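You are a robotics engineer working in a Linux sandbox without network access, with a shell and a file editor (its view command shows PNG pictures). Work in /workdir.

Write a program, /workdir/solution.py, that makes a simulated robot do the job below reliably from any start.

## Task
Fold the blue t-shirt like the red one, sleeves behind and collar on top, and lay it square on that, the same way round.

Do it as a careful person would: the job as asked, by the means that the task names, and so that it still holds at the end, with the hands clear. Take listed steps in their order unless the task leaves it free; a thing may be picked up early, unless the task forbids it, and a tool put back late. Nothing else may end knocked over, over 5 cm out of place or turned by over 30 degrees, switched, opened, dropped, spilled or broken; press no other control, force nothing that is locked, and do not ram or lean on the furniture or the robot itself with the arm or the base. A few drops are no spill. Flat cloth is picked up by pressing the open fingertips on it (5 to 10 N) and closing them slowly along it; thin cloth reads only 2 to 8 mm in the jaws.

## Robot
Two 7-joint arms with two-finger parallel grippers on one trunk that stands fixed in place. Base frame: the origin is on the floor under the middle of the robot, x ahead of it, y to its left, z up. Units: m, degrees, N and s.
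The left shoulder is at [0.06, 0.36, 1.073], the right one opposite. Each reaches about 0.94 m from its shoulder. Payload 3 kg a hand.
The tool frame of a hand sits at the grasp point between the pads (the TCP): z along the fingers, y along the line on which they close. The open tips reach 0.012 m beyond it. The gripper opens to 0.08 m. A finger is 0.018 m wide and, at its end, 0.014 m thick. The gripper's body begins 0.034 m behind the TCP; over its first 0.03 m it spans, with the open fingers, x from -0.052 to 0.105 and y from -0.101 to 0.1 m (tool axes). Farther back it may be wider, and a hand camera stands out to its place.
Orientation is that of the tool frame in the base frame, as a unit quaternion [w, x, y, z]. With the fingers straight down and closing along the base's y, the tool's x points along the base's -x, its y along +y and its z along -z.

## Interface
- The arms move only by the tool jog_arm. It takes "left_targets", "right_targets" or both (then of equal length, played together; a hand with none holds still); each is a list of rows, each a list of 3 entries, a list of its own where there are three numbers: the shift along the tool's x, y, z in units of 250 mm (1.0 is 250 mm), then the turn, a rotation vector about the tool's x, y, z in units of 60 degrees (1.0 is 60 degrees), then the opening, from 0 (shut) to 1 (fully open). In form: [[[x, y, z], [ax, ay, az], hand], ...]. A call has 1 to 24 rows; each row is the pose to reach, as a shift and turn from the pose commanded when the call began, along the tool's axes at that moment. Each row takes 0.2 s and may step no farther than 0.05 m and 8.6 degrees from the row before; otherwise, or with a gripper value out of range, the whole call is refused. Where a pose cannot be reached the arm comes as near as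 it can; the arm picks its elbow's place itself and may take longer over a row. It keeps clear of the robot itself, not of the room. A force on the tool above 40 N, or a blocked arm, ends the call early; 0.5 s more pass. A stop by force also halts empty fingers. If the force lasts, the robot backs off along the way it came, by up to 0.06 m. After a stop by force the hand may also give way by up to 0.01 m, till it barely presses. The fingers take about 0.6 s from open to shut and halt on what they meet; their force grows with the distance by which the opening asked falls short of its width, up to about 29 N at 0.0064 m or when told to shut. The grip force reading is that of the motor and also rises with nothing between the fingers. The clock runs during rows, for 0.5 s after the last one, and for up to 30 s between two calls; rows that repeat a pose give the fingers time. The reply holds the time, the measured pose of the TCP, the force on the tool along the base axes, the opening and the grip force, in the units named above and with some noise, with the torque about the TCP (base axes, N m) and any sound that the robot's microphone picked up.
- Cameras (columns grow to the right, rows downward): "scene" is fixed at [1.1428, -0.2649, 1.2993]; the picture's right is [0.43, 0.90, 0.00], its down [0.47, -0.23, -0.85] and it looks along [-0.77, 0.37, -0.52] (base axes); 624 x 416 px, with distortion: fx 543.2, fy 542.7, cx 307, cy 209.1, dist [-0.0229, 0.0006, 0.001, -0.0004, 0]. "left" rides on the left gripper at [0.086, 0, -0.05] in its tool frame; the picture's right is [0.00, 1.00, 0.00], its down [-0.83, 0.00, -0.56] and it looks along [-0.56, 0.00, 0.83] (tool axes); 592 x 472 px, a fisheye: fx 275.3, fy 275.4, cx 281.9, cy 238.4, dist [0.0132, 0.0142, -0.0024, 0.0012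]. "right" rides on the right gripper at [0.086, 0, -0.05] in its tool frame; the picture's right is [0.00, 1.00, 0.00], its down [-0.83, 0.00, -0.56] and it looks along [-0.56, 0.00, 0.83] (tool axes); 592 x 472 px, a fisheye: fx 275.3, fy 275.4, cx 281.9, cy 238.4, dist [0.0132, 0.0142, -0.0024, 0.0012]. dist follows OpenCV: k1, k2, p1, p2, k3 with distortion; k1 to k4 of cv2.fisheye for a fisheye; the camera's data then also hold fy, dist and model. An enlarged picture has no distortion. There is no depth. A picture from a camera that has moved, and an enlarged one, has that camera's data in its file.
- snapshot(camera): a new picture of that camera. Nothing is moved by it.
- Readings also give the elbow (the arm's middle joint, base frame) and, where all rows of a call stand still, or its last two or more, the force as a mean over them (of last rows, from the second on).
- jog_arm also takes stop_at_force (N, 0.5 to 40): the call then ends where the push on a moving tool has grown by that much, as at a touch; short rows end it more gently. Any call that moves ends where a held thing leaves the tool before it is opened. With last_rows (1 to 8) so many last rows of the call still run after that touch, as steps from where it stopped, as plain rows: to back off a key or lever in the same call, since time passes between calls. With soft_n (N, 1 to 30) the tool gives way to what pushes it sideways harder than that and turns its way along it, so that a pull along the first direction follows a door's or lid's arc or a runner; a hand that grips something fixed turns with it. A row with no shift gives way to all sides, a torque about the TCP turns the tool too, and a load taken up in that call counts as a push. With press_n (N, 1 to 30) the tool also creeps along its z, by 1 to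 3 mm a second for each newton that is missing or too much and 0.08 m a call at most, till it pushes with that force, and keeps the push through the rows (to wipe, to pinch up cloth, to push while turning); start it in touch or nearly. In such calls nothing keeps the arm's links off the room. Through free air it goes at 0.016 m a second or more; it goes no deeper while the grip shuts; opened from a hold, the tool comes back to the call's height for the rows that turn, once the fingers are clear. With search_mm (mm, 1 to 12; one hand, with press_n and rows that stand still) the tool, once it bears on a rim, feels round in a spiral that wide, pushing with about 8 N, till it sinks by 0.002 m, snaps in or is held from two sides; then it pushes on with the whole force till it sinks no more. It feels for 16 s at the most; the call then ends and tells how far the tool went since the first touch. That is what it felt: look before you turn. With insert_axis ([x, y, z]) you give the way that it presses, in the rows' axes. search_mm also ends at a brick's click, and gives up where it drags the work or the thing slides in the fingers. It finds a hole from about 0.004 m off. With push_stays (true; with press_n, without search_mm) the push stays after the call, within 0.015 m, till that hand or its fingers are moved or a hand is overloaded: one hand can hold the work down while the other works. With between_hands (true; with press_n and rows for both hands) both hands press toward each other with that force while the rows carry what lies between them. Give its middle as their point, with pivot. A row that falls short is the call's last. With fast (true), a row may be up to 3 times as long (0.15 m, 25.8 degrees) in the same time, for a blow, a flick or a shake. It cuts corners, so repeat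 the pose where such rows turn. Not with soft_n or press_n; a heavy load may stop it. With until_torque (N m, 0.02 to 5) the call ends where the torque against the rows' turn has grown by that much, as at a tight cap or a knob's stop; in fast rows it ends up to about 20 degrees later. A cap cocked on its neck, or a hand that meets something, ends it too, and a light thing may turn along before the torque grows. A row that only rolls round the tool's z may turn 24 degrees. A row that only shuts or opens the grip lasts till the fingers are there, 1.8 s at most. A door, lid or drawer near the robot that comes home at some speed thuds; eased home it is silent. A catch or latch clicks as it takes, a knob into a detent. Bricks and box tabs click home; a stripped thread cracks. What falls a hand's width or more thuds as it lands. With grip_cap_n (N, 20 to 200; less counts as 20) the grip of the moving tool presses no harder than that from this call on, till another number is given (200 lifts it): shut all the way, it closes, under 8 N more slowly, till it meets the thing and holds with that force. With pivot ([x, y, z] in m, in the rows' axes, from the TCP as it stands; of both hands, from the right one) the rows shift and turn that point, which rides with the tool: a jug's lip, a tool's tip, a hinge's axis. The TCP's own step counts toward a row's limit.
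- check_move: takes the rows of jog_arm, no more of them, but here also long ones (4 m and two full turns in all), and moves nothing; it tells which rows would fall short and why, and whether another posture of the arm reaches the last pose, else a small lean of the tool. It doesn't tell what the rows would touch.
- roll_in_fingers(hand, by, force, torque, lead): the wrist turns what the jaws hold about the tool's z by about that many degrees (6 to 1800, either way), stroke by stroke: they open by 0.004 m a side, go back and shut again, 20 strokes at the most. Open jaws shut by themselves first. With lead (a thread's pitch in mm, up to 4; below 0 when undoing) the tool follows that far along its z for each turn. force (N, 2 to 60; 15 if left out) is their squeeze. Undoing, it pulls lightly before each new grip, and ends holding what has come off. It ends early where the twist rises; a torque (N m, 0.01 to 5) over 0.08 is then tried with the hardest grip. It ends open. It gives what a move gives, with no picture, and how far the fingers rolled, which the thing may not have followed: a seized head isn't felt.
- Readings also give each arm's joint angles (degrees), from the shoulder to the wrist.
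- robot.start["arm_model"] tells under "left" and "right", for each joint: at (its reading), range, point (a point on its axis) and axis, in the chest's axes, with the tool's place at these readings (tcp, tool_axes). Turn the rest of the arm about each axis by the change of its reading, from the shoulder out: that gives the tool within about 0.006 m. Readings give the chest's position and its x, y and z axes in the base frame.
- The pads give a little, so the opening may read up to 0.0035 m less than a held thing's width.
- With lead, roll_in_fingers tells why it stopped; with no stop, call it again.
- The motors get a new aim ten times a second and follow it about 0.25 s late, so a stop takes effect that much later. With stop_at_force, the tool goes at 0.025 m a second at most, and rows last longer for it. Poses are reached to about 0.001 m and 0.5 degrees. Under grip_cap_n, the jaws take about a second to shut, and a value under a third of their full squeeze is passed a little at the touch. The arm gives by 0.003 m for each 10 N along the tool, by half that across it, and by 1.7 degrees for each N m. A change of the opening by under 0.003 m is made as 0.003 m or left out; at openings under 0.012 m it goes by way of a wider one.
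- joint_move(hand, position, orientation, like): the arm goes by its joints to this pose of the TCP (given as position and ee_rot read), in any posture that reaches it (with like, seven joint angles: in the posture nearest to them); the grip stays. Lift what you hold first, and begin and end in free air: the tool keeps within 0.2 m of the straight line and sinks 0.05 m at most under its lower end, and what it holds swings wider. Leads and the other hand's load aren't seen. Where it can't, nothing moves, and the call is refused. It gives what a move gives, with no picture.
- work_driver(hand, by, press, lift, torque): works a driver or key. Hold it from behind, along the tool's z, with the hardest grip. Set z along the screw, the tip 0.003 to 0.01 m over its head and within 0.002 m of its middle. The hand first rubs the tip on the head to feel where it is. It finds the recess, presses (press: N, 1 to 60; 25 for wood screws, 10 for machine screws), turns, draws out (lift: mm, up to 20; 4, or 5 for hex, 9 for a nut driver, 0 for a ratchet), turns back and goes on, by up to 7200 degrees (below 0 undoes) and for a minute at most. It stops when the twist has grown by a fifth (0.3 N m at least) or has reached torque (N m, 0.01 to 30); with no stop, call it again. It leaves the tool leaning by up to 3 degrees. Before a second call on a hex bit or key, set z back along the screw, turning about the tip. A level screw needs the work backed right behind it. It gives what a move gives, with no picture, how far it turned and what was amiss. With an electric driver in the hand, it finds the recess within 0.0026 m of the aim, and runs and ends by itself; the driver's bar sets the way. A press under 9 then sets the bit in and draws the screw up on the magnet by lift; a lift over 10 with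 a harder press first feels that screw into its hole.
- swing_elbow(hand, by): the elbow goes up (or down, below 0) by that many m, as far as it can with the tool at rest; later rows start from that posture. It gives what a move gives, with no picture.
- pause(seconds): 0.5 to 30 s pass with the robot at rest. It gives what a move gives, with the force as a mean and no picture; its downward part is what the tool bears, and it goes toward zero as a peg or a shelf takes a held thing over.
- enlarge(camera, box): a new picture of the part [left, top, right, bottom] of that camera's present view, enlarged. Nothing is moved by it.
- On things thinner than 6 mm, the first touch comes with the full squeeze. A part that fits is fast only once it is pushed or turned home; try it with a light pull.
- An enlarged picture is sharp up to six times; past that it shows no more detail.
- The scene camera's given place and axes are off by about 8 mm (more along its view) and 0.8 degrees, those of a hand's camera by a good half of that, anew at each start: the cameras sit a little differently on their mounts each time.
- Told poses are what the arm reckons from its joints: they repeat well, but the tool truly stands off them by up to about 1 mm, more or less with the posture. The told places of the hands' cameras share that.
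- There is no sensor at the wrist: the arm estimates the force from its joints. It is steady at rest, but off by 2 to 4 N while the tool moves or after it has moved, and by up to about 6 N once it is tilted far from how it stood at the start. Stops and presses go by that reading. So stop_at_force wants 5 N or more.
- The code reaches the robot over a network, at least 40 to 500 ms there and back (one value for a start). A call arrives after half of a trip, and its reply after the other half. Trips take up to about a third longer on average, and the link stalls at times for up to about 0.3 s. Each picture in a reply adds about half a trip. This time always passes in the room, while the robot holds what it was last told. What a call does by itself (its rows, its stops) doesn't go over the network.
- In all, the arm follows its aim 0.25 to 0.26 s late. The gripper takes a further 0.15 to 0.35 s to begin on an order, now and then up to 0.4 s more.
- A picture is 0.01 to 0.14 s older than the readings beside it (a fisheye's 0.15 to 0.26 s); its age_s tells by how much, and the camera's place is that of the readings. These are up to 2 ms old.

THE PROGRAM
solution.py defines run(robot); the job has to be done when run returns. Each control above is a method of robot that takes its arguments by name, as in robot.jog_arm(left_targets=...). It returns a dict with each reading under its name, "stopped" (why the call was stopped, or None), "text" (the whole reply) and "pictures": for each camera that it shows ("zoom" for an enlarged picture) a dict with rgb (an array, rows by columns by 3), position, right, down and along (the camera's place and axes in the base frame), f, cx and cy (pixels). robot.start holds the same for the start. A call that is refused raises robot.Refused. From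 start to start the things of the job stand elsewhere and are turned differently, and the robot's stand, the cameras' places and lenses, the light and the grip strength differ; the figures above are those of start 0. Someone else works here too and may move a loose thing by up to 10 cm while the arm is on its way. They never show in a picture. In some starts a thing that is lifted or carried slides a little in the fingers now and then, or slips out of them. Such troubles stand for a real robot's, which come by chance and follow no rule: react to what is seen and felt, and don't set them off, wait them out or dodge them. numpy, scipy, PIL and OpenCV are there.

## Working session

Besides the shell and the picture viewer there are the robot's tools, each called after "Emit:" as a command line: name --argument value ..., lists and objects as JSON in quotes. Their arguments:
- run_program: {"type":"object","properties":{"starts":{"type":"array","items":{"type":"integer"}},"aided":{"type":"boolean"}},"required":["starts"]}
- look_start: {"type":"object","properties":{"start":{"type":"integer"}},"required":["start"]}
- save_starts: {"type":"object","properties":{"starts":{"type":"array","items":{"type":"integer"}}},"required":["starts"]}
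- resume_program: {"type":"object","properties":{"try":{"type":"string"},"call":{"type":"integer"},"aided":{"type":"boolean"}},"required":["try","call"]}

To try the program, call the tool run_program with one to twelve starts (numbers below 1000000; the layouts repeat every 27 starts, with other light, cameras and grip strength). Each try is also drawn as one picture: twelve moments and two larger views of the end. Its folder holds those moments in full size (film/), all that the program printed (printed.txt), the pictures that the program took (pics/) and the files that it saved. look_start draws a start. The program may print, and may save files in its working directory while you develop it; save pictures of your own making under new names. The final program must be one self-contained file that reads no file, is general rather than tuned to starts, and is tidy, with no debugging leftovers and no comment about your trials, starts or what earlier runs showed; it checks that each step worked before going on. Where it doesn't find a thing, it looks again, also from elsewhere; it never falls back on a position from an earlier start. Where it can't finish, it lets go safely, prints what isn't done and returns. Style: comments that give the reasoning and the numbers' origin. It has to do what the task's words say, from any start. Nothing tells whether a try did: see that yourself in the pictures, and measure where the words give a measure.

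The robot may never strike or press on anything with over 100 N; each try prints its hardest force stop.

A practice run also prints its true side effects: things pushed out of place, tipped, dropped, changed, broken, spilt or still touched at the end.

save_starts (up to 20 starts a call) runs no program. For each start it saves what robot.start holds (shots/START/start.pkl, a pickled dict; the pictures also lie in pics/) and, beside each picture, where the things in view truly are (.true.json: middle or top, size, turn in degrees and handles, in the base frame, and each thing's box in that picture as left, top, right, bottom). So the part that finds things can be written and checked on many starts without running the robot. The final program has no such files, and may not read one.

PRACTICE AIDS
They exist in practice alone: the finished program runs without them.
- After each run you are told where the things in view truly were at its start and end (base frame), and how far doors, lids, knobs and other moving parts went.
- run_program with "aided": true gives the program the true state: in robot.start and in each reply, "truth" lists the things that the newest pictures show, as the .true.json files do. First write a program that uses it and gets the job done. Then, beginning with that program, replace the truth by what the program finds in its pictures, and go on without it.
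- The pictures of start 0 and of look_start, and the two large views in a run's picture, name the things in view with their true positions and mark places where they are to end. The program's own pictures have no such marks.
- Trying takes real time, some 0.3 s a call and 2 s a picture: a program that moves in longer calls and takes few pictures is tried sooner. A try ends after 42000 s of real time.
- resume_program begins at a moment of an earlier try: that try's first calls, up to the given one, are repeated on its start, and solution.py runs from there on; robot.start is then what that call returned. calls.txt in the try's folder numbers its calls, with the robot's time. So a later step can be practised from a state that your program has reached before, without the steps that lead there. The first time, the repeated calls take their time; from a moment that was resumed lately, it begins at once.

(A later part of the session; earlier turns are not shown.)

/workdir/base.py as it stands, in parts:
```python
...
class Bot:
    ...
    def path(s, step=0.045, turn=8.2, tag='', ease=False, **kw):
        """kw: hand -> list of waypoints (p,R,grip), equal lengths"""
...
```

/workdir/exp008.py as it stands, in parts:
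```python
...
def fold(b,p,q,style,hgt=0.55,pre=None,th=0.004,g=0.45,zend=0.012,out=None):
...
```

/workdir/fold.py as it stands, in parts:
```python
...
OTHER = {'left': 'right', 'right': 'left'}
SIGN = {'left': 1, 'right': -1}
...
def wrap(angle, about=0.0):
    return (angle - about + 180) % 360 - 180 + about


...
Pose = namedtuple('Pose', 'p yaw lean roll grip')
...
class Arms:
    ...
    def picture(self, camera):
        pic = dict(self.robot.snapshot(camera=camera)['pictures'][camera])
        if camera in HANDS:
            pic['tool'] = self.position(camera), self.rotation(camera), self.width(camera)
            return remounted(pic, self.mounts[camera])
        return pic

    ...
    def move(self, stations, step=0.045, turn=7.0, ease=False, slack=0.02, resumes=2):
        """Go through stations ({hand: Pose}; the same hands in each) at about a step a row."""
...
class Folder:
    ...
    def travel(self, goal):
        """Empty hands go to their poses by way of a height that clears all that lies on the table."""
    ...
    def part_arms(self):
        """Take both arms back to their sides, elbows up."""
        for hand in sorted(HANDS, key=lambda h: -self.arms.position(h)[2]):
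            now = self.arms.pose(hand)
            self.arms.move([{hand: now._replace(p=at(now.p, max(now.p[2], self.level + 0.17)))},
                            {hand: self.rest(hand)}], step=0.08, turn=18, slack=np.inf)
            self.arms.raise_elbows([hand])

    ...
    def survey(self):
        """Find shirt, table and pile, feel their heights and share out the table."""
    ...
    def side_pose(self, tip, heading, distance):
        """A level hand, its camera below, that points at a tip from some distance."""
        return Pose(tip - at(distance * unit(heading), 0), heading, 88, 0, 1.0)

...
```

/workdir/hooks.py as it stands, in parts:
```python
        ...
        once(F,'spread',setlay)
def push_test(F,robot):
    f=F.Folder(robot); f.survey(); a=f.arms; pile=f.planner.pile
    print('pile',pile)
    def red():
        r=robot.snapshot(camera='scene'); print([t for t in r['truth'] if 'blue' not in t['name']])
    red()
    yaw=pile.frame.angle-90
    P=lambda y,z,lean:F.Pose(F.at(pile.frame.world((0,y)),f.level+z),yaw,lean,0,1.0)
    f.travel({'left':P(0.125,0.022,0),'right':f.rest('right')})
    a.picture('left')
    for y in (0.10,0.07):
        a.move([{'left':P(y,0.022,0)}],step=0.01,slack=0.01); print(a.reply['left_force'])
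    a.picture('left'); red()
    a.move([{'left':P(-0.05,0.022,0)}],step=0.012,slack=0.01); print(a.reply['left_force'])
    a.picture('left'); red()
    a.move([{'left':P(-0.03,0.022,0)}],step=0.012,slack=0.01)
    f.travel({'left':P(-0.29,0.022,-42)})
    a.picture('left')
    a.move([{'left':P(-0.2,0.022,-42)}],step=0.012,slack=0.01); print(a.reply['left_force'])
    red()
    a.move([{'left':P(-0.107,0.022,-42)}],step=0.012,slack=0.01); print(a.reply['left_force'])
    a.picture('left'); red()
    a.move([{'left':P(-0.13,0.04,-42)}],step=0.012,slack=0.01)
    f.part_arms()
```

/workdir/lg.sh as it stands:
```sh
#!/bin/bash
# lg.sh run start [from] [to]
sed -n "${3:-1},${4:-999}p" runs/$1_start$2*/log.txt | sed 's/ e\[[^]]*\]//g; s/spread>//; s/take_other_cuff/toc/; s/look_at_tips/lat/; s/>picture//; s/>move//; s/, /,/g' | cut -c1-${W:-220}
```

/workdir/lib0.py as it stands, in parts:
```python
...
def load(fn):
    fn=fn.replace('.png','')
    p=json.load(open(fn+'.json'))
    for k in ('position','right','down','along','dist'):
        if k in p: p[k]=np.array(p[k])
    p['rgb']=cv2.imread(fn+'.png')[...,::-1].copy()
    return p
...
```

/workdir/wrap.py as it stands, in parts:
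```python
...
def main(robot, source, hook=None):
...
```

```bash
cd /workdir && echo 113; W=240 ./lg.sh 020 113 44 100; echo; echo 116; W=240 ./lg.sh 020 116 44 100
```

```text
113
   43 pics/052_right.png take_cuff>find_shirt>look [[0.39,-0.421,0.733],[0.452,-0.415,0.732],[0.452,-0.489,0.731],[0.45,-0.296,0.732]] [0.502,-0.404,0.732] 0.22 0.795
44 [147] t=82.5 take_cuff>take>travel n12F l[0.444,-0.301,0.825] F0.5 w0.0479 r[0.363,-0.573,1.09] F-1.6 w0.0799 
45 [148] t=83.7 take_cuff>take>raise_elbows n0 l[0.444,-0.301,0.825] F0.5 w0.0479 r[0.363,-0.573,1.09] F-1.6 w0.0799 
   46 pics/056_left.png take_cuff>take [[0.39,-0.421,0.733],[0.452,-0.415,0.732],[0.452,-0.489,0.731],[0.45,-0.296,0.732]] [0.502,-0.404,0.732] 0.22 0.795
47 [181] t=86.5 take_cuff>take n3 l[0.438,-0.302,0.754] F1.5 w0.0479 r[0.363,-0.573,1.09] F-2.3 w0.0799 
48 [216] t=88.2 take_cuff>take>press>stay n4 l[0.438,-0.302,0.745] F3.5 w0.0479 r[0.363,-0.573,1.09] F-2.2 w0.0799 
49 [245] t=89.9 take_cuff>take>press>stay n4 l[0.438,-0.303,0.744] F9.0 w0.0479 r[0.363,-0.573,1.09] F-2.3 w0.0799 
50 [436] t=97.4 take_cuff>take>stay n2 l[0.438,-0.304,0.744] F9.8 w0.0047 r[0.363,-0.573,1.09] F-1.8 w0.0799 
51 [580] t=103.1 hang n24 l[0.489,0.096,1.418] F-0.9 w0.0047 r[0.363,-0.573,1.09] F-1.0 w0.0799 
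52 [644] t=106.8 take_hanging_tip>lat n8F l[0.49,0.096,1.418] F-0.6 w0.0047 r[0.383,-0.395,1.017] F-0.7 w0.0799  !! right hand out of reach,approached as far as the arm can: row 4 (row 4: joint 4 at its end (1 is at the shoulder); short by 
53 [663] t=108.1 take_hanging_tip>lat>raise_elbows n0 l[0.49,0.096,1.418] F-0.3 w0.0047 r[0.383,-0.396,1.017] F0.1 w0.0799 
54 [680] t=109.2 take_hanging_tip>lat>move n4F l[0.49,0.096,1.418] F0.2 w0.0047 r[0.385,-0.392,1.016] F-0.4 w0.0799  !! right hand out of reach,approached as far as the arm can: row 1 (row 1: joint 4 at its end (1 is at the shoulder); short
55 [698] t=110.5 take_hanging_tip>lat>move>raise_elbows n0 l[0.49,0.096,1.418] F0.5 w0.0047 r[0.385,-0.392,1.016] F-0.3 w0.0799 
56 [712] t=111.6 take_hanging_tip>lat>move>move n4F l[0.49,0.096,1.418] F0.4 w0.0047 r[0.386,-0.389,1.014] F-0.7 w0.0799  !! right hand out of reach,approached as far as the arm can: row 1 (row 1: joint 4 at its end (1 is at the shoulder); 
Mishap in the step "spread": a move fell short by 0.302 (out of reach).
57 [727] t=112.6 put_down>stay n1 l[0.49,0.096,1.418] F0.6 w0.0047 r[0.386,-0.389,1.014] F-0.7 w0.0799 
58 [761] t=115.1 put_down>travel n4F l[0.49,0.096,1.418] F-0.3 w0.0047 r[0.364,-0.572,1.091] F-0.9 w0.0799 
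59 [821] t=118.4 put_down n12 l[0.713,-0.038,1.25] F-0.5 w0.0043 r[0.364,-0.571,1.09] F-1.4 w0.0799 
60 [923] t=122.4 put_down n16 l[0.611,0.027,0.81] F0.7 w0.0043 r[0.364,-0.571,1.09] F-0.2 w0.0799 
61 [967] t=123.9 put_down>stay n1 l[0.611,0.026,0.81] F0.6 w0.0403 r[0.364,-0.571,1.09] F-0.2 w0.0799 
62 [995] t=125.0 put_down>part_arms n1 l[0.611,0.026,0.81] F0.6 w0.0403 r[0.363,-0.573,1.09] F-0.8 w0.0799 
63 [1055] t=127.2 put_down>part_arms>raise_elbows n0 l[0.611,0.026,0.809] F0.9 w0.0403 r[0.363,-0.572,1.09] F0.0 w0.0799 
64 [1076] t=130.1 put_down>part_arms n10F l[0.366,0.574,1.091] F0.1 w0.0799 r[0.363,-0.573,1.09] F-1.8 w0.0799 
65 [1078] t=131.4 put_down>part_arms>raise_elbows n0 l[0.366,0.574,1.091] F-0.3 w0.0799 r[0.363,-0.573,1.09] F-0.1 w0.0799 
66 [1080] t=135.0 take_cuff>find_shirt>look>travel n8F l[0.364,0.571,1.09] F1.1 w0.0799 r[0.712,-0.074,1.136] F-0.4 w0.0799 
67 [1081] t=136.5 take_cuff>find_shirt>look>pause n0 l[0.364,0.571,1.09] F1.2 w0.0799 r[0.712,-0.075,1.137] F-0.3 w0.0799 
   68 pics/085_right.png take_cuff>find_shirt>look [[0.713,-0.048,0.74],[0.69,-0.056,0.731],[0.801,-0.041,0.731],[0.602,0.03,0.779]] [0.657,0.03,0.751] 0.2 0.832
69 [1085] t=141.1 take_cuff>take>travel n9F l[0.586,0.023,0.827] F0.6 w0.0479 r[0.363,-0.572,1.091] F-0.3 w0.0799 
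70 [1086] t=142.3 take_cuff>take>raise_elbows n0 l[0.586,0.023,0.827] F0.6 w0.0479 r[0.363,-0.572,1.091] F-0.3 w0.0799 
   71 pics/089_left.png take_cuff>take [[0.713,-0.048,0.74],[0.69,-0.056,0.731],[0.801,-0.041,0.731],[0.602,0.03,0.779]] [0.657,0.03,0.751] 0.2 0.832
Mishap in the step "spread": the shirt has been moved.
72 [1089] t=144.7 put_down>stay n1 l[0.586,0.023,0.827] F0.7 w0.0479 r[0.363,-0.573,1.09] F-0.6 w0.0799 
73 [1089] t=145.8 put_down>part_arms n1 l[0.586,0.023,0.827] F0.6 w0.0479 r[0.363,-0.572,1.09] F-0.7 w0.0799 
74 [1090] t=147.2 put_down>part_arms>raise_elbows n0 l[0.586,0.023,0.827] F0.9 w0.0479 r[0.363,-0.572,1.09] F-1.1 w0.0799 
75 [1092] t=149.9 put_down>part_arms n9F l[0.364,0.572,1.09] F0.5 w0.0799 r[0.363,-0.572,1.09] F0.0 w0.0799 
76 [1093] t=151.3 put_down>part_arms>raise_elbows n0 l[0.364,0.572,1.09] F0.7 w0.0799 r[0.362,-0.572,1.091] F-1.1 w0.0799 
77 [1095] t=154.1 take_cuff>find_shirt>look>travel n8F l[0.363,0.572,1.091] F0.5 w0.0799 r[0.71,-0.102,1.136] F-1.2 w0.0799 
78 [1096] t=155.5 take_cuff>find_shirt>look>pause n0 l[0.364,0.572,1.091] F-0.3 w0.0799 r[0.71,-0.101,1.137] F-1.8 w0.0799 
   79 pics/098_right.png take_cuff>find_shirt>look [[0.713,-0.048,0.74],[0.69,-0.056,0.731],[0.801,-0.041,0.731],[0.602,0.03,0.779]] [0.657,0.03,0.751] 0.2 0.832
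80 [1100] t=159.7 take_cuff>take>travel n9F l[0.586,0.026,0.827] F0.0 w0.0479 r[0.362,-0.572,1.089] F-0.8 w0.0799 
81 [1101] t=160.9 take_cuff>take>raise_elbows n0 l[0.586,0.026,0.827] F0.0 w0.0479 r[0.362,-0.572,1.089] F-0.9 w0.0799 
   82 pics/102_left.png take_cuff>take [[0.713,-0.048,0.74],[0.69,-0.056,0.731],[0.801,-0.041,0.731],[0.602,0.03,0.779]] [0.657,0.03,0.751] 0.2 0.832
Mishap in the step "spread": the shirt has been moved.
83 [1103] t=163.3 put_down>stay n1 l[0.585,0.025,0.826] F0.7 w0.0479 r[0.362,-0.572,1.089] F-0.9 w0.0799 
84 [1104] t=164.4 put_down>part_arms n1 l[0.585,0.024,0.827] F0.5 w0.0479 r[0.364,-0.572,1.09] F-1.2 w0.0799 
85 [1104] t=165.6 put_down>part_arms>raise_elbows n0 l[0.585,0.024,0.827] F0.4 w0.0479 r[0.364,-0.572,1.09] F-0.7 w0.0799 
86 [1106] t=168.3 put_down>part_arms n9F l[0.364,0.57,1.092] F0.1 w0.0799 r[0.364,-0.572,1.09] F-2.0 w0.0799 
87 [1107] t=169.4 put_down>part_arms>raise_elbows n0 l[0.363,0.57,1.093] F-0.2 w0.0799 r[0.364,-0.572,1.09] F-0.1 w0.0799 
Not done: the blue shirt does not lie neatly folded on the red one.

116
43 [144] t=79.0 take_cuff>take>raise_elbows n0 l[0.544,0.01,0.826] F0.8 w0.048 r[0.363,-0.574,1.088] F0.4 w0.08 
   44 pics/055_left.png take_cuff>take [[0.662,-0.041,0.733],[0.657,0.021,0.732],[0.73,0.02,0.731],[0.538,0.02,0.732]] [0.647,0.071,0.732] 0.22 0.795
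45 [161] t=81.3 take_cuff>take n3 l[0.545,0.01,0.754] F0.0 w0.048 r[0.363,-0.574,1.088] F0.5 w0.08 
46 [201] t=83.0 take_cuff>take>press>stay n4 l[0.545,0.01,0.745] F2.3 w0.048 r[0.363,-0.573,1.088] F0.6 w0.08 
47 [243] t=84.7 take_cuff>take>press>stay n4 l[0.545,0.01,0.744] F7.3 w0.0479 r[0.363,-0.573,1.088] F0.6 w0.08 
48 [311] t=87.2 take_cuff>take>stay n2 l[0.545,0.008,0.744] F8.6 w0.0033 r[0.363,-0.574,1.088] F0.6 w0.08 
49 [454] t=92.3 hang n21 l[0.489,0.096,1.417] F-1.0 w0.0032 r[0.363,-0.573,1.088] F0.7 w0.08 
Mishap in the step "spread": INJECTED while hanging.
50 [472] t=93.4 put_down>stay n1 l[0.489,0.096,1.418] F-0.9 w0.0032 r[0.363,-0.574,1.088] F0.7 w0.08 
51 [492] t=94.7 put_down>travel n1 l[0.49,0.096,1.418] F-0.8 w0.0032 r[0.363,-0.572,1.091] F0.4 w0.08 
52 [550] t=98.0 put_down n12 l[0.702,0.0,1.251] F0.2 w0.0032 r[0.363,-0.571,1.091] F0.3 w0.08 
53 [649] t=102.1 put_down n16 l[0.598,0.059,0.81] F-0.1 w0.0032 r[0.363,-0.571,1.091] F0.5 w0.08 
54 [686] t=103.8 put_down>stay n1 l[0.598,0.059,0.81] F0.0 w0.0401 r[0.363,-0.571,1.091] F0.4 w0.08 
55 [714] t=105.6 put_down>part_arms n1 l[0.598,0.059,0.81] F0.0 w0.0401 r[0.363,-0.572,1.091] F0.3 w0.08 
56 [732] t=106.8 put_down>part_arms>raise_elbows n0 l[0.598,0.059,0.81] F0.0 w0.0401 r[0.363,-0.572,1.091] F0.4 w0.08 
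57 [780] t=109.7 put_down>part_arms n9F l[0.364,0.573,1.091] F0.0 w0.08 r[0.362,-0.572,1.091] F0.3 w0.08 
58 [781] t=111.0 put_down>part_arms>raise_elbows n0 l[0.365,0.573,1.091] F-0.3 w0.08 r[0.362,-0.573,1.09] F-0.2 w0.08 
59 [783] t=114.2 take_cuff>find_shirt>look>travel n8F l[0.7,0.08,1.138] F-1.2 w0.08 r[0.364,-0.571,1.092] F1.0 w0.08 
60 [784] t=115.7 take_cuff>find_shirt>look>pause n0 l[0.7,0.08,1.138] F-1.1 w0.08 r[0.364,-0.571,1.092] F1.1 w0.08 
   61 pics/078_left.png take_cuff>find_shirt>look [[0.702,-0.026,0.744],[0.677,-0.023,0.731],[0.753,-0.018,0.734],[0.606,0.069,0.763]] [0.632,0.062,0.732] 0.22 0.83
62 [788] t=119.1 take_cuff>take>travel n8F l[0.598,0.062,0.826] F1.1 w0.048 r[0.363,-0.573,1.091] F0.6 w0.08 
63 [789] t=120.8 take_cuff>take>raise_elbows n0 l[0.599,0.063,0.827] F-0.1 w0.048 r[0.363,-0.573,1.091] F-0.2 w0.08 
   64 pics/081_left.png take_cuff>take [[0.702,-0.026,0.744],[0.677,-0.023,0.731],[0.753,-0.018,0.734],[0.606,0.069,0.763]] [0.632,0.062,0.732] 0.22 0.83
Mishap in the step "spread": the shirt has been moved.
65 [792] t=123.3 put_down>stay n1 l[0.599,0.062,0.827] F0.1 w0.048 r[0.363,-0.573,1.09] F-0.1 w0.08 
66 [793] t=124.4 put_down>part_arms n1 l[0.599,0.062,0.827] F0.1 w0.048 r[0.363,-0.572,1.091] F-1.1 w0.08 
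67 [794] t=125.6 put_down>part_arms>raise_elbows n0 l[0.599,0.062,0.827] F0.1 w0.048 r[0.363,-0.572,1.091] F-1.1 w0.08 
68 [795] t=128.3 put_down>part_arms n9F l[0.363,0.573,1.091] F-0.6 w0.08 r[0.363,-0.572,1.091] F-1.2 w0.08 
69 [796] t=129.6 put_down>part_arms>raise_elbows n0 l[0.363,0.573,1.091] F-0.9 w0.08 r[0.363,-0.572,1.091] F-1.0 w0.08 
70 [798] t=132.1 take_cuff>find_shirt>look>travel n8F l[0.363,0.572,1.092] F-1.7 w0.08 r[0.697,-0.075,1.139] F0.2 w0.08 
71 [799] t=133.5 take_cuff>find_shirt>look>pause n0 l[0.364,0.572,1.091] F-2.2 w0.08 r[0.697,-0.075,1.138] F0.6 w0.08 
   72 pics/091_right.png take_cuff>find_shirt>look [[0.702,-0.026,0.744],[0.677,-0.023,0.731],[0.753,-0.018,0.734],[0.606,0.069,0.763]] [0.632,0.062,0.732] 0.22 0.83
73 [803] t=137.2 take_cuff>take>travel n9F l[0.601,0.066,0.829] F0.8 w0.048 r[0.363,-0.573,1.093] F-0.6 w0.08 
74 [804] t=138.4 take_cuff>take>raise_elbows n0 l[0.6,0.066,0.829] F0.7 w0.048 r[0.363,-0.573,1.093] F-0.5 w0.08 
   75 pics/094_left.png take_cuff>take [[0.702,-0.026,0.744],[0.677,-0.023,0.731],[0.753,-0.018,0.734],[0.606,0.069,0.763]] [0.632,0.062,0.732] 0.22 0.83
Mishap in the step "spread": the shirt has been moved.
76 [806] t=140.2 put_down>stay n1 l[0.6,0.066,0.829] F0.7 w0.048 r[0.363,-0.573,1.093] F-0.5 w0.08 
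77 [807] t=141.3 put_down>part_arms n1 l[0.6,0.066,0.829] F0.8 w0.048 r[0.364,-0.572,1.091] F0.0 w0.08 
78 [808] t=142.5 put_down>part_arms>raise_elbows n0 l[0.6,0.066,0.829] F0.8 w0.048 r[0.364,-0.572,1.091] F-0.1 w0.08 
79 [809] t=145.2 put_down>part_arms n9F l[0.364,0.572,1.091] F-2.2 w0.08 r[0.364,-0.572,1.09] F-0.5 w0.08 
80 [810] t=146.4 put_down>part_arms>raise_elbows n0 l[0.364,0.573,1.091] F-1.7 w0.08 r[0.363,-0.572,1.091] F-0.1 w0.08 
Not done: the blue shirt does not lie neatly folded on the red one.
```

View /workdir/runs/020_start114/film.png

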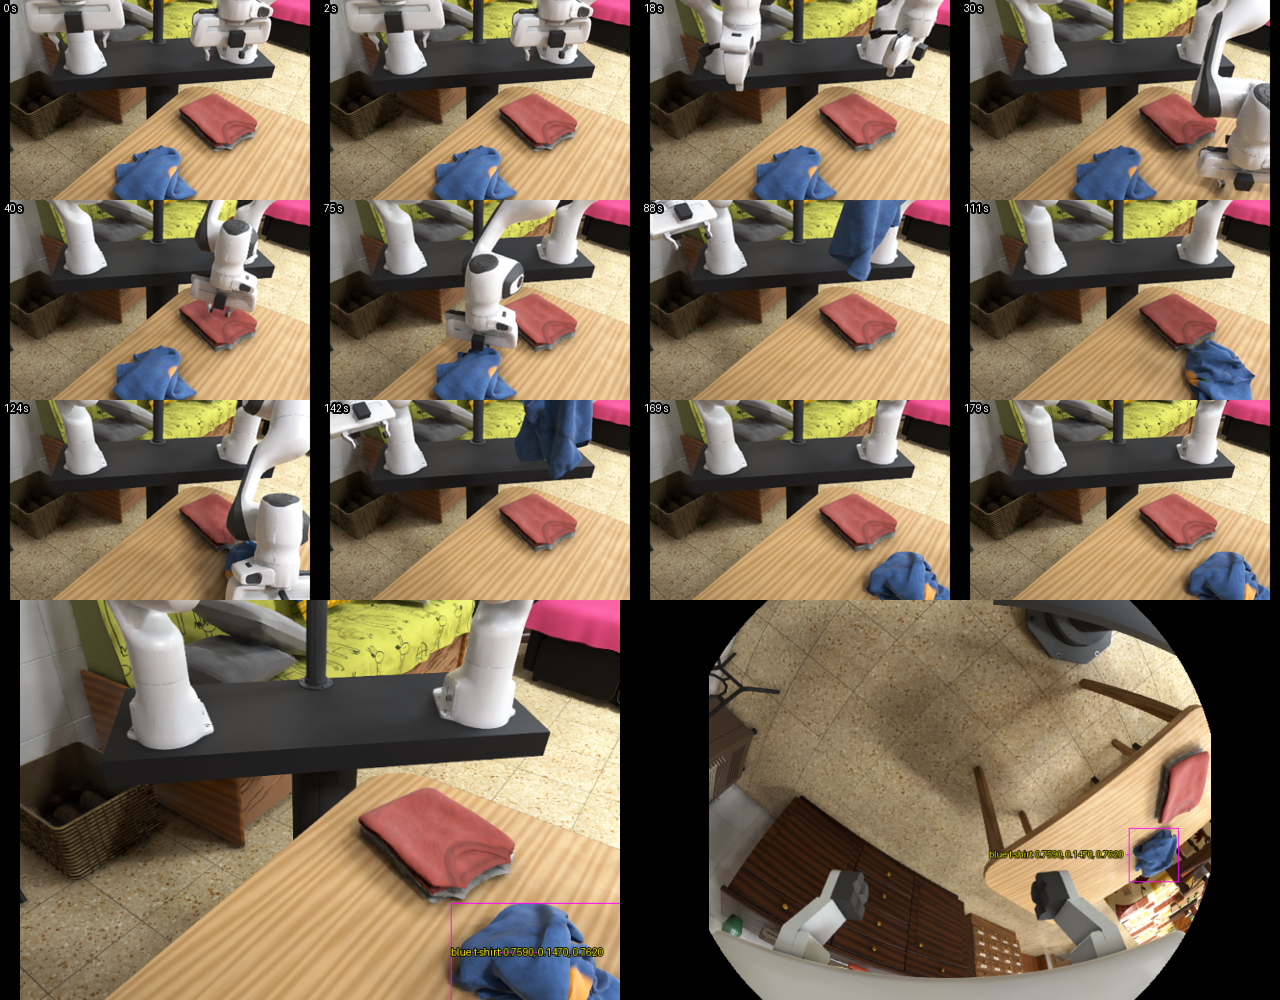

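```bash
cd /workdir && grep -n "^102\|^107\|^99 \|^69 " runs/020_start114/log.txt | cut -c1-330; tail -22 runs/020_start114/calls.txt | cut -c1-200; python3 -c "
import pickle,sys,dev
sys.modules['fold']=dev.F
s=pickle.load(open('runs/020_start114/state.pkl','rb')); print(s['planner'].table,s['planner'].pile,s['places'],s['pinched'])"; cat kin.py | head -60
```

```text
71:69 [965] t=110.5 spread>take_cuff>take>travel>move n16F l[0.763, 0.221, 1.104] F1.0 w0.0477 e[0.36, 0.33, 1.18] r[0.364, -0.572, 1.09] F-0.6 w0.08 e[0.01, -0.26, 1.38]  !! left hand out of reach, approached as far as the arm can: row 3 (row 3: the arm is stretched; short by 0.019 m and 17.0 degrees)
102:99 [1679] t=160.5 spread>take_cuff>find_shirt>look>travel>move n7F l[0.742, 0.231, 1.136] F-0.2 w0.0798 e[0.28, 0.35, 1.31] r[0.364, -0.572, 1.09] F-3.0 w0.08 e[-0.01, -0.28, 1.38] 
105:102 [1684] t=164.9 spread>take_cuff>take>travel>move n11F l[0.811, 0.243, 0.846] F2.7 w0.0477 e[0.37, 0.37, 1.18] r[0.363, -0.572, 1.09] F-0.3 w0.08 e[-0.01, -0.28, 1.38] !! stopped in row 11 (left hand): the force on the tool passed its limit at 91 N (the readings are from after the stop); the commanded pose is now the meas
110:107 [1691] t=173.2 spread>take_cuff>take>travel>move n9F l[0.809, 0.241, 0.842] F3.4 w0.0477 e[0.37, 0.37, 1.18] r[0.363, -0.572, 1.09] F-1.5 w0.08 e[-0.01, -0.28, 1.38] !! stopped in row 9 (left hand): the force on the tool passed its limit at 64 N (the readings are from after the stop); the commanded pose is now the measur
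91 143.8 s jog_arm
92 147.0 s jog_arm
93 150.8 s jog_arm
94 152.0 s jog_arm
95 152.8 s jog_arm
96 155.0 s swing_elbow
97 157.2 s jog_arm
98 158.3 s swing_elbow
99 160.5 s jog_arm
100 161.5 s pause
101 161.6 s snapshot
102 164.9 s jog_arm
103 165.7 s jog_arm
104 166.6 s swing_elbow
105 169.2 s jog_arm
106 170.1 s swing_elbow
107 173.2 s jog_arm
108 174.0 s jog_arm
109 174.7 s jog_arm
110 175.6 s swing_elbow
111 178.0 s jog_arm
112 178.9 s swing_elbow
Slab(frame=Frame(origin=array([ 0.71935029, -0.0087868 ]), angle=np.float64(-45.0)), half=array([0.4165, 0.2765]), top=np.float64(0.7302)) Slab(frame=Frame(origin=array([0.49658337, 0.09740701]), angle=np.float64(25.723541105119523)), half=array([0.11563699, 0.09303457]), top=np.float64(0.7675)) (Frame(origin=array([ 0.74904877, -0.15374369]), angle=np.float64(45.0)), Frame(origin=array([ 0.63237615, -0.2492031 ]), angle=np.float64(45.0))) [array([ 0.58821324, -0.1030853 ,  0.7352    ]), array([0.8576808 , 0.09637263, 0.7352    ]), array([0.80427949, 0.230163  , 0.7352    ])]
import numpy as np
from base import orient, Rot
def rodr(a,t):
    K=np.array([[0,-a[2],a[1]],[a[2],0,-a[0]],[-a[1],a[0],0]]); return np.eye(3)+np.sin(t)*K+(1-np.cos(t))*K@K
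class Arm:
    def __init__(s,m,chest=(0,0,1.073)):
        s.at=np.radians(m['at']); s.lim=np.radians(m['range']); s.pt=np.array(m['point'])+chest
        s.ax=np.array(m['axis']); s.ax/=np.linalg.norm(s.ax,axis=1)[:,None]; s.tcp=np.array(m['tcp'])+chest; s.R=np.array(m['tool_axes']).T
    def fk(s,q):
        R=np.eye(3); t=np.zeros(3); P=[];A=[]
        for i in range(7):
            P.append(R@s.pt[i]+t); A.append(R@s.ax[i])
            Ri=rodr(s.ax[i],q[i]-s.at[i]); t=t+R@(s.pt[i]-Ri@s.pt[i]); R=R@Ri
        p=R@s.tcp+t; P=np.array(P);A=np.array(A)
        return p,R@s.R,np.vstack([np.cross(A,p-P).T,A.T*0.3]),P
    def ik(s,q,p,R,n=30):
        q=q.copy(); mid=s.lim.mean(1); half=(s.lim[:,1]-s.lim[:,0])/2
        for _ in range(n):
            pp,RR,J,_=s.fk(q); e=np.r_[p-pp,0.3*Rot.from_matrix(R@RR.T).as_rotvec()]
            Ji=J.T@np.linalg.inv(J@J.T+1e-3*np.eye(6))
            g=-0.1*((q-mid)/half)**3
            q=np.clip(q+Ji@e+(np.eye(7)-np.linalg.pinv(J)@J)@g,s.lim[:,0],s.lim[:,1])
        pp,RR,J,P=s.fk(q)
        return q,np.linalg.norm(p-pp),np.degrees(Rot.from_matrix(R@RR.T).magnitude()),P
    def go(s,q,p,R):
        p0,R0,_,_=s.fk(q); rv=Rot.from_matrix(R0.T@R).as_rotvec()
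        for k in np.linspace(0.1,1,10): q,e,a,P=s.ik(q,p0+(np.array(p)-p0)*k,R0@Rot.from_rotvec(rv*k).as_matrix(),6)
        return s.ik(q,np.array(p),R)
if __name__=='__main__':
    import pickle
    d=pickle.load(open('shots/0/start.pkl','rb'))
    A={h:Arm(d['arm_model'][h]) for h in ('left','right')}
    for h,p,o in [('left',[0.4,0.4,1.15],(-55,70)),('right',[.45,-.1,1.45],(90,0)),('right',[.45,-.1,1.45],(0,0)),('right',[.45,-.1,1.45],(170,0)),('right',[.45,-.1,1.45],(-90,0)),('left',[.45,-.1,.97],(-50,90)),('left',[.45,-.1,.97],(-90,90)),('left',[.45,-.1,.97],(-20,90)),('left',[.45,-.1,.97],(-50,75)),('left',[.45,-.1,1.17],(-50,90)),('left',[.45,.15,.97],(-90,90)),('left',[.35,.1,.97],(-70,80)),('left',[.55,0,.97],(-60,80)),('left',[.45,.1,1.45],(-170,0)),('left',[.45,.1,1.45],(100,0))]:
        q,e,a,P=A[h].go(A[h].at,p,orient(*o)); print(h,p,o,np.degrees(q).round(),round(e,3),round(a,1),'elbow',P[3].round(2),'wrist',P[4].round(2))
    import json
    print(np.degrees(A['right'].go(A['right'].at,[0.6592, -0.0204, 1.0008],orient(30,0))[0]).round(), 'real [19.1, 29.0, 12.8, 89.0, -6.9, 63.0, 3.5]')
```

```bash
cd /workdir && grep -n '!!' runs/019_start81/log.txt | cut -c1-400; python3 -c "
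import pickle,sys,dev
sys.modules['fold']=dev.F
s=pickle.load(open('runs/019_start81/state.pkl','rb')); print(s['planner'].table)"; find shots/6 shots/33 -type f | head -20; grep -l "force on the tool passed" runs/*/log.txt; cat mont.py; cat lib0.py | head -30
```

```text
35:34 [58] t=37.8 survey>feel>press>stay n4 l[0.615, 0.471, 0.743] F0.2 w0.04 e[0.32, 0.4, 1.27] r[0.365, -0.573, 1.1] F1.0 w0.0801 e[-0.05, -0.34, 1.38] !! stopped in row 3 (left hand): the force on the tool passed its limit at 40 N (the readings are from after the stop); the commanded pose is now the measured one
Slab(frame=Frame(origin=array([0.72344039, 0.13565864]), angle=np.float64(-45.0)), half=array([0.4165, 0.279 ]), top=np.float64(0.7305))
shots/6/start.pkl
shots/6/pics/000_scene.png
shots/6/pics/000_left.json
shots/6/pics/000_left.png
shots/6/pics/000_scene.json
shots/6/pics/000_scene.true.json
shots/6/pics/000_right.true.json
shots/6/pics/000_right.png
shots/6/pics/000_left.true.json
shots/6/pics/000_right.json
shots/33/start.pkl
shots/33/pics/000_scene.png
shots/33/pics/000_left.json
shots/33/pics/000_left.png
shots/33/pics/000_scene.json
shots/33/pics/000_scene.true.json
shots/33/pics/000_right.true.json
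shots/33/pics/000_right.png
shots/33/pics/000_left.true.json
shots/33/pics/000_right.json
runs/019_start81/log.txt
runs/019_start86/log.txt
runs/020_start114/log.txt
import cv2,numpy as np,sys,glob,os
def mont(files,out,cols=3,w=592,h=472):
    ims=[]
    for f in files:
        a=cv2.imread(f) if isinstance(f,str) else f
        s=min(w/a.shape[1],h/a.shape[0]); a=cv2.resize(a,None,fx=s,fy=s,interpolation=cv2.INTER_AREA if s<1 else cv2.INTER_CUBIC)
        c=np.zeros((h,w,3),'u1'); c[:a.shape[0],:a.shape[1]]=a[:h,:w]
        if isinstance(f,str): cv2.putText(c,f.split('/')[1][:12]+' '+os.path.basename(f)[:-4],(4,14),0,0.45,(0,255,255),1)
        ims.append(c)
    while len(ims)%cols: ims.append(ims[0]*0)
    cv2.imwrite(out,np.vstack([np.hstack(ims[i:i+cols]) for i in range(0,len(ims),cols)]),[cv2.IMWRITE_JPEG_QUALITY,90])
if __name__=='__main__':
    cols,w,h=map(int,sys.argv[1:4])
    mont(sys.argv[4:],'tmp/a.jpg',cols,w,h)
import numpy as np, cv2, pickle, json
def project(p, X):
    d = X - p['position']
    x, y, z = d@p['right'], d@p['down'], d@p['along']
    k = p.get('dist')
    if p.get('model')=='fisheye':
        r = np.hypot(x,y)+1e-12; th=np.arctan2(r,z)
        t = th*(1+k[0]*th**2+k[1]*th**4+k[2]*th**6+k[3]*th**8)
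        u, v = x/r*t, y/r*t
        ok = th<1.15
    else:
        ok = z>0.02
        z=np.where(ok,z,1)
        u,v=x/z,y/z
        ok&=(u*u+v*v<1.2)
        if k is not None:
            r2=u*u+v*v; g=1+k[0]*r2+k[1]*r2*r2+k[4]*r2**3
            u,v=u*g+2*k[2]*u*v+k[3]*(r2+2*u*u), v*g+k[2]*(r2+2*v*v)+2*k[3]*u*v
    return p['cx']+p['f']*u, p['cy']+p.get('fy',p['f'])*v, ok
def ortho(p, z=0.73, x0=1.3,x1=0.1,y0=0.9,y1=-0.9,res=0.003):
    xs=np.arange(x0,x1,-res); ys=np.arange(y0,y1,-res)
    X=np.stack([*np.meshgrid(xs,ys,indexing='ij'),np.full((len(xs),len(ys)),z)],-1)
    u,v,ok=project(p,X)
    im=cv2.remap(p['rgb'],u.astype('f4'),v.astype('f4'),cv2.INTER_LINEAR)
    im[~ok]=0
    return im
def load(fn):
    fn=fn.replace('.png','')
    p=json.load(open(fn+'.json'))
    for k in ('position','right','down','along','dist'):
```

```bash
cd /workdir && python3 mont.py 3 592 472 shots/6/pics/000_left.png shots/6/pics/000_right.png shots/6/pics/000_scene.png shots/7/pics/000_left.png shots/7/pics/000_right.png shots/7/pics/000_scene.png
```

```text
(no output)
```

View /workdir/tmp/a.jpg

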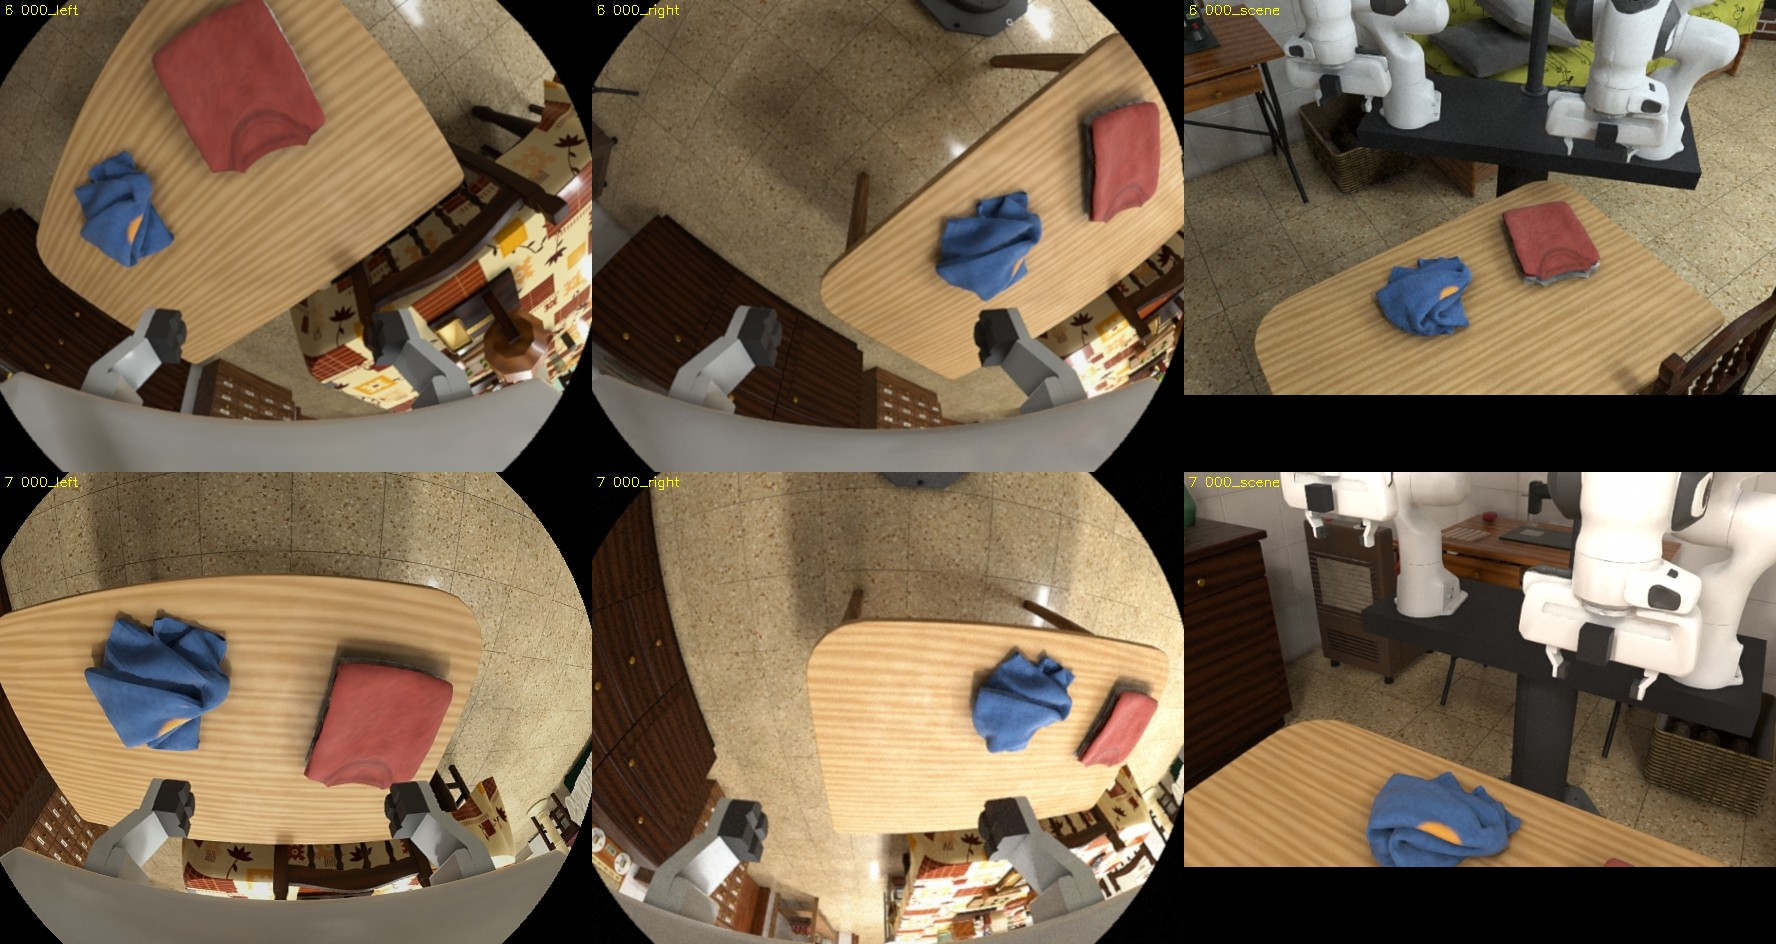

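```bash
cd /workdir && cat >> hooks.py <<'EOF'
def survey_test(F,robot,k):
    import pickle
    f=F.Folder(robot); a=f.arms; pics=[]
    orig=a.picture
    def pic(c):
        p=orig(c); pics.append((c,p)); return p
    a.picture=pic
    try: f.survey()
    except F.Failed as e: print('survey failed',e); f.part_arms()
    pickle.dump((pics,a.mounts,f.level),open('pics.pkl','wb'))
    return f
def reach_test(F,f):
    a=f.arms; f.part_arms()
    for holder in F.HANDS:
        taker=F.OTHER[holder]
        hook=F.Pose(np.array([0.49,0.1*F.SIGN[holder],f.level+0.69]),-57*F.SIGN[holder],0,0,1.0)
        a.move([{holder:hook}],step=0.08,turn=18)
        for heading in (60,74,88,102):
            try: a.move([{taker:f.side_pose(hook.p-0.48*F.UP,-F.SIGN[taker]*heading,0.31)}],step=0.07,turn=16,slack=0.06,resumes=0)
            except F.Failed as e: print('heading',heading,e)
            print(taker,heading,a.reply[taker+'_joint angles'])
        f.part_arms()
EOF
cat > solution.py <<'EOF'
import sys
sys.path.insert(0,'/workdir')
import wrap, hooks
def hook(F,robot,k):
    f=hooks.survey_test(F,robot,k)
    if k in(143,140): hooks.reach_test(F,f)
    if k%27==7 and f.planner: hooks.push_test(F,robot,f)
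    return True
def run(robot): wrap.main(robot,open('/workdir/fold.py').read(),hook)
EOF
python3 - <<'EOF'
s=open('/workdir/hooks.py').read()
s=s.replace("""def push_test(F,robot):
    f=F.Folder(robot); f.survey(); a=f.arms; pile=f.planner.pile""","""def push_test(F,robot,f):
    a=f.arms; pile=f.planner.pile""")
# keep clear of the heap: push by only 0.08
s=s.replace("P(-0.05,0.022,0)","P(0.04,0.022,0)").replace("P(-0.03,0.022,0)","P(0.06,0.022,0)")
s=s.replace("""    f.travel({'left':P(-0.29,0.022,-42)})
    a.picture('left')
    a.move([{'left':P(-0.2,0.022,-42)}],step=0.012,slack=0.01); print(a.reply['left_force'])
    red()
    a.move([{'left':P(-0.107,0.022,-42)}],step=0.012,slack=0.01); print(a.reply['left_force'])
    a.picture('left'); red()
    a.move([{'left':P(-0.13,0.04,-42)}],step=0.012,slack=0.01)
""","")
open('/workdir/hooks.py','w').write(s)
EOF
python3 -c "import hooks, solution"
```

```text
(no output)
```

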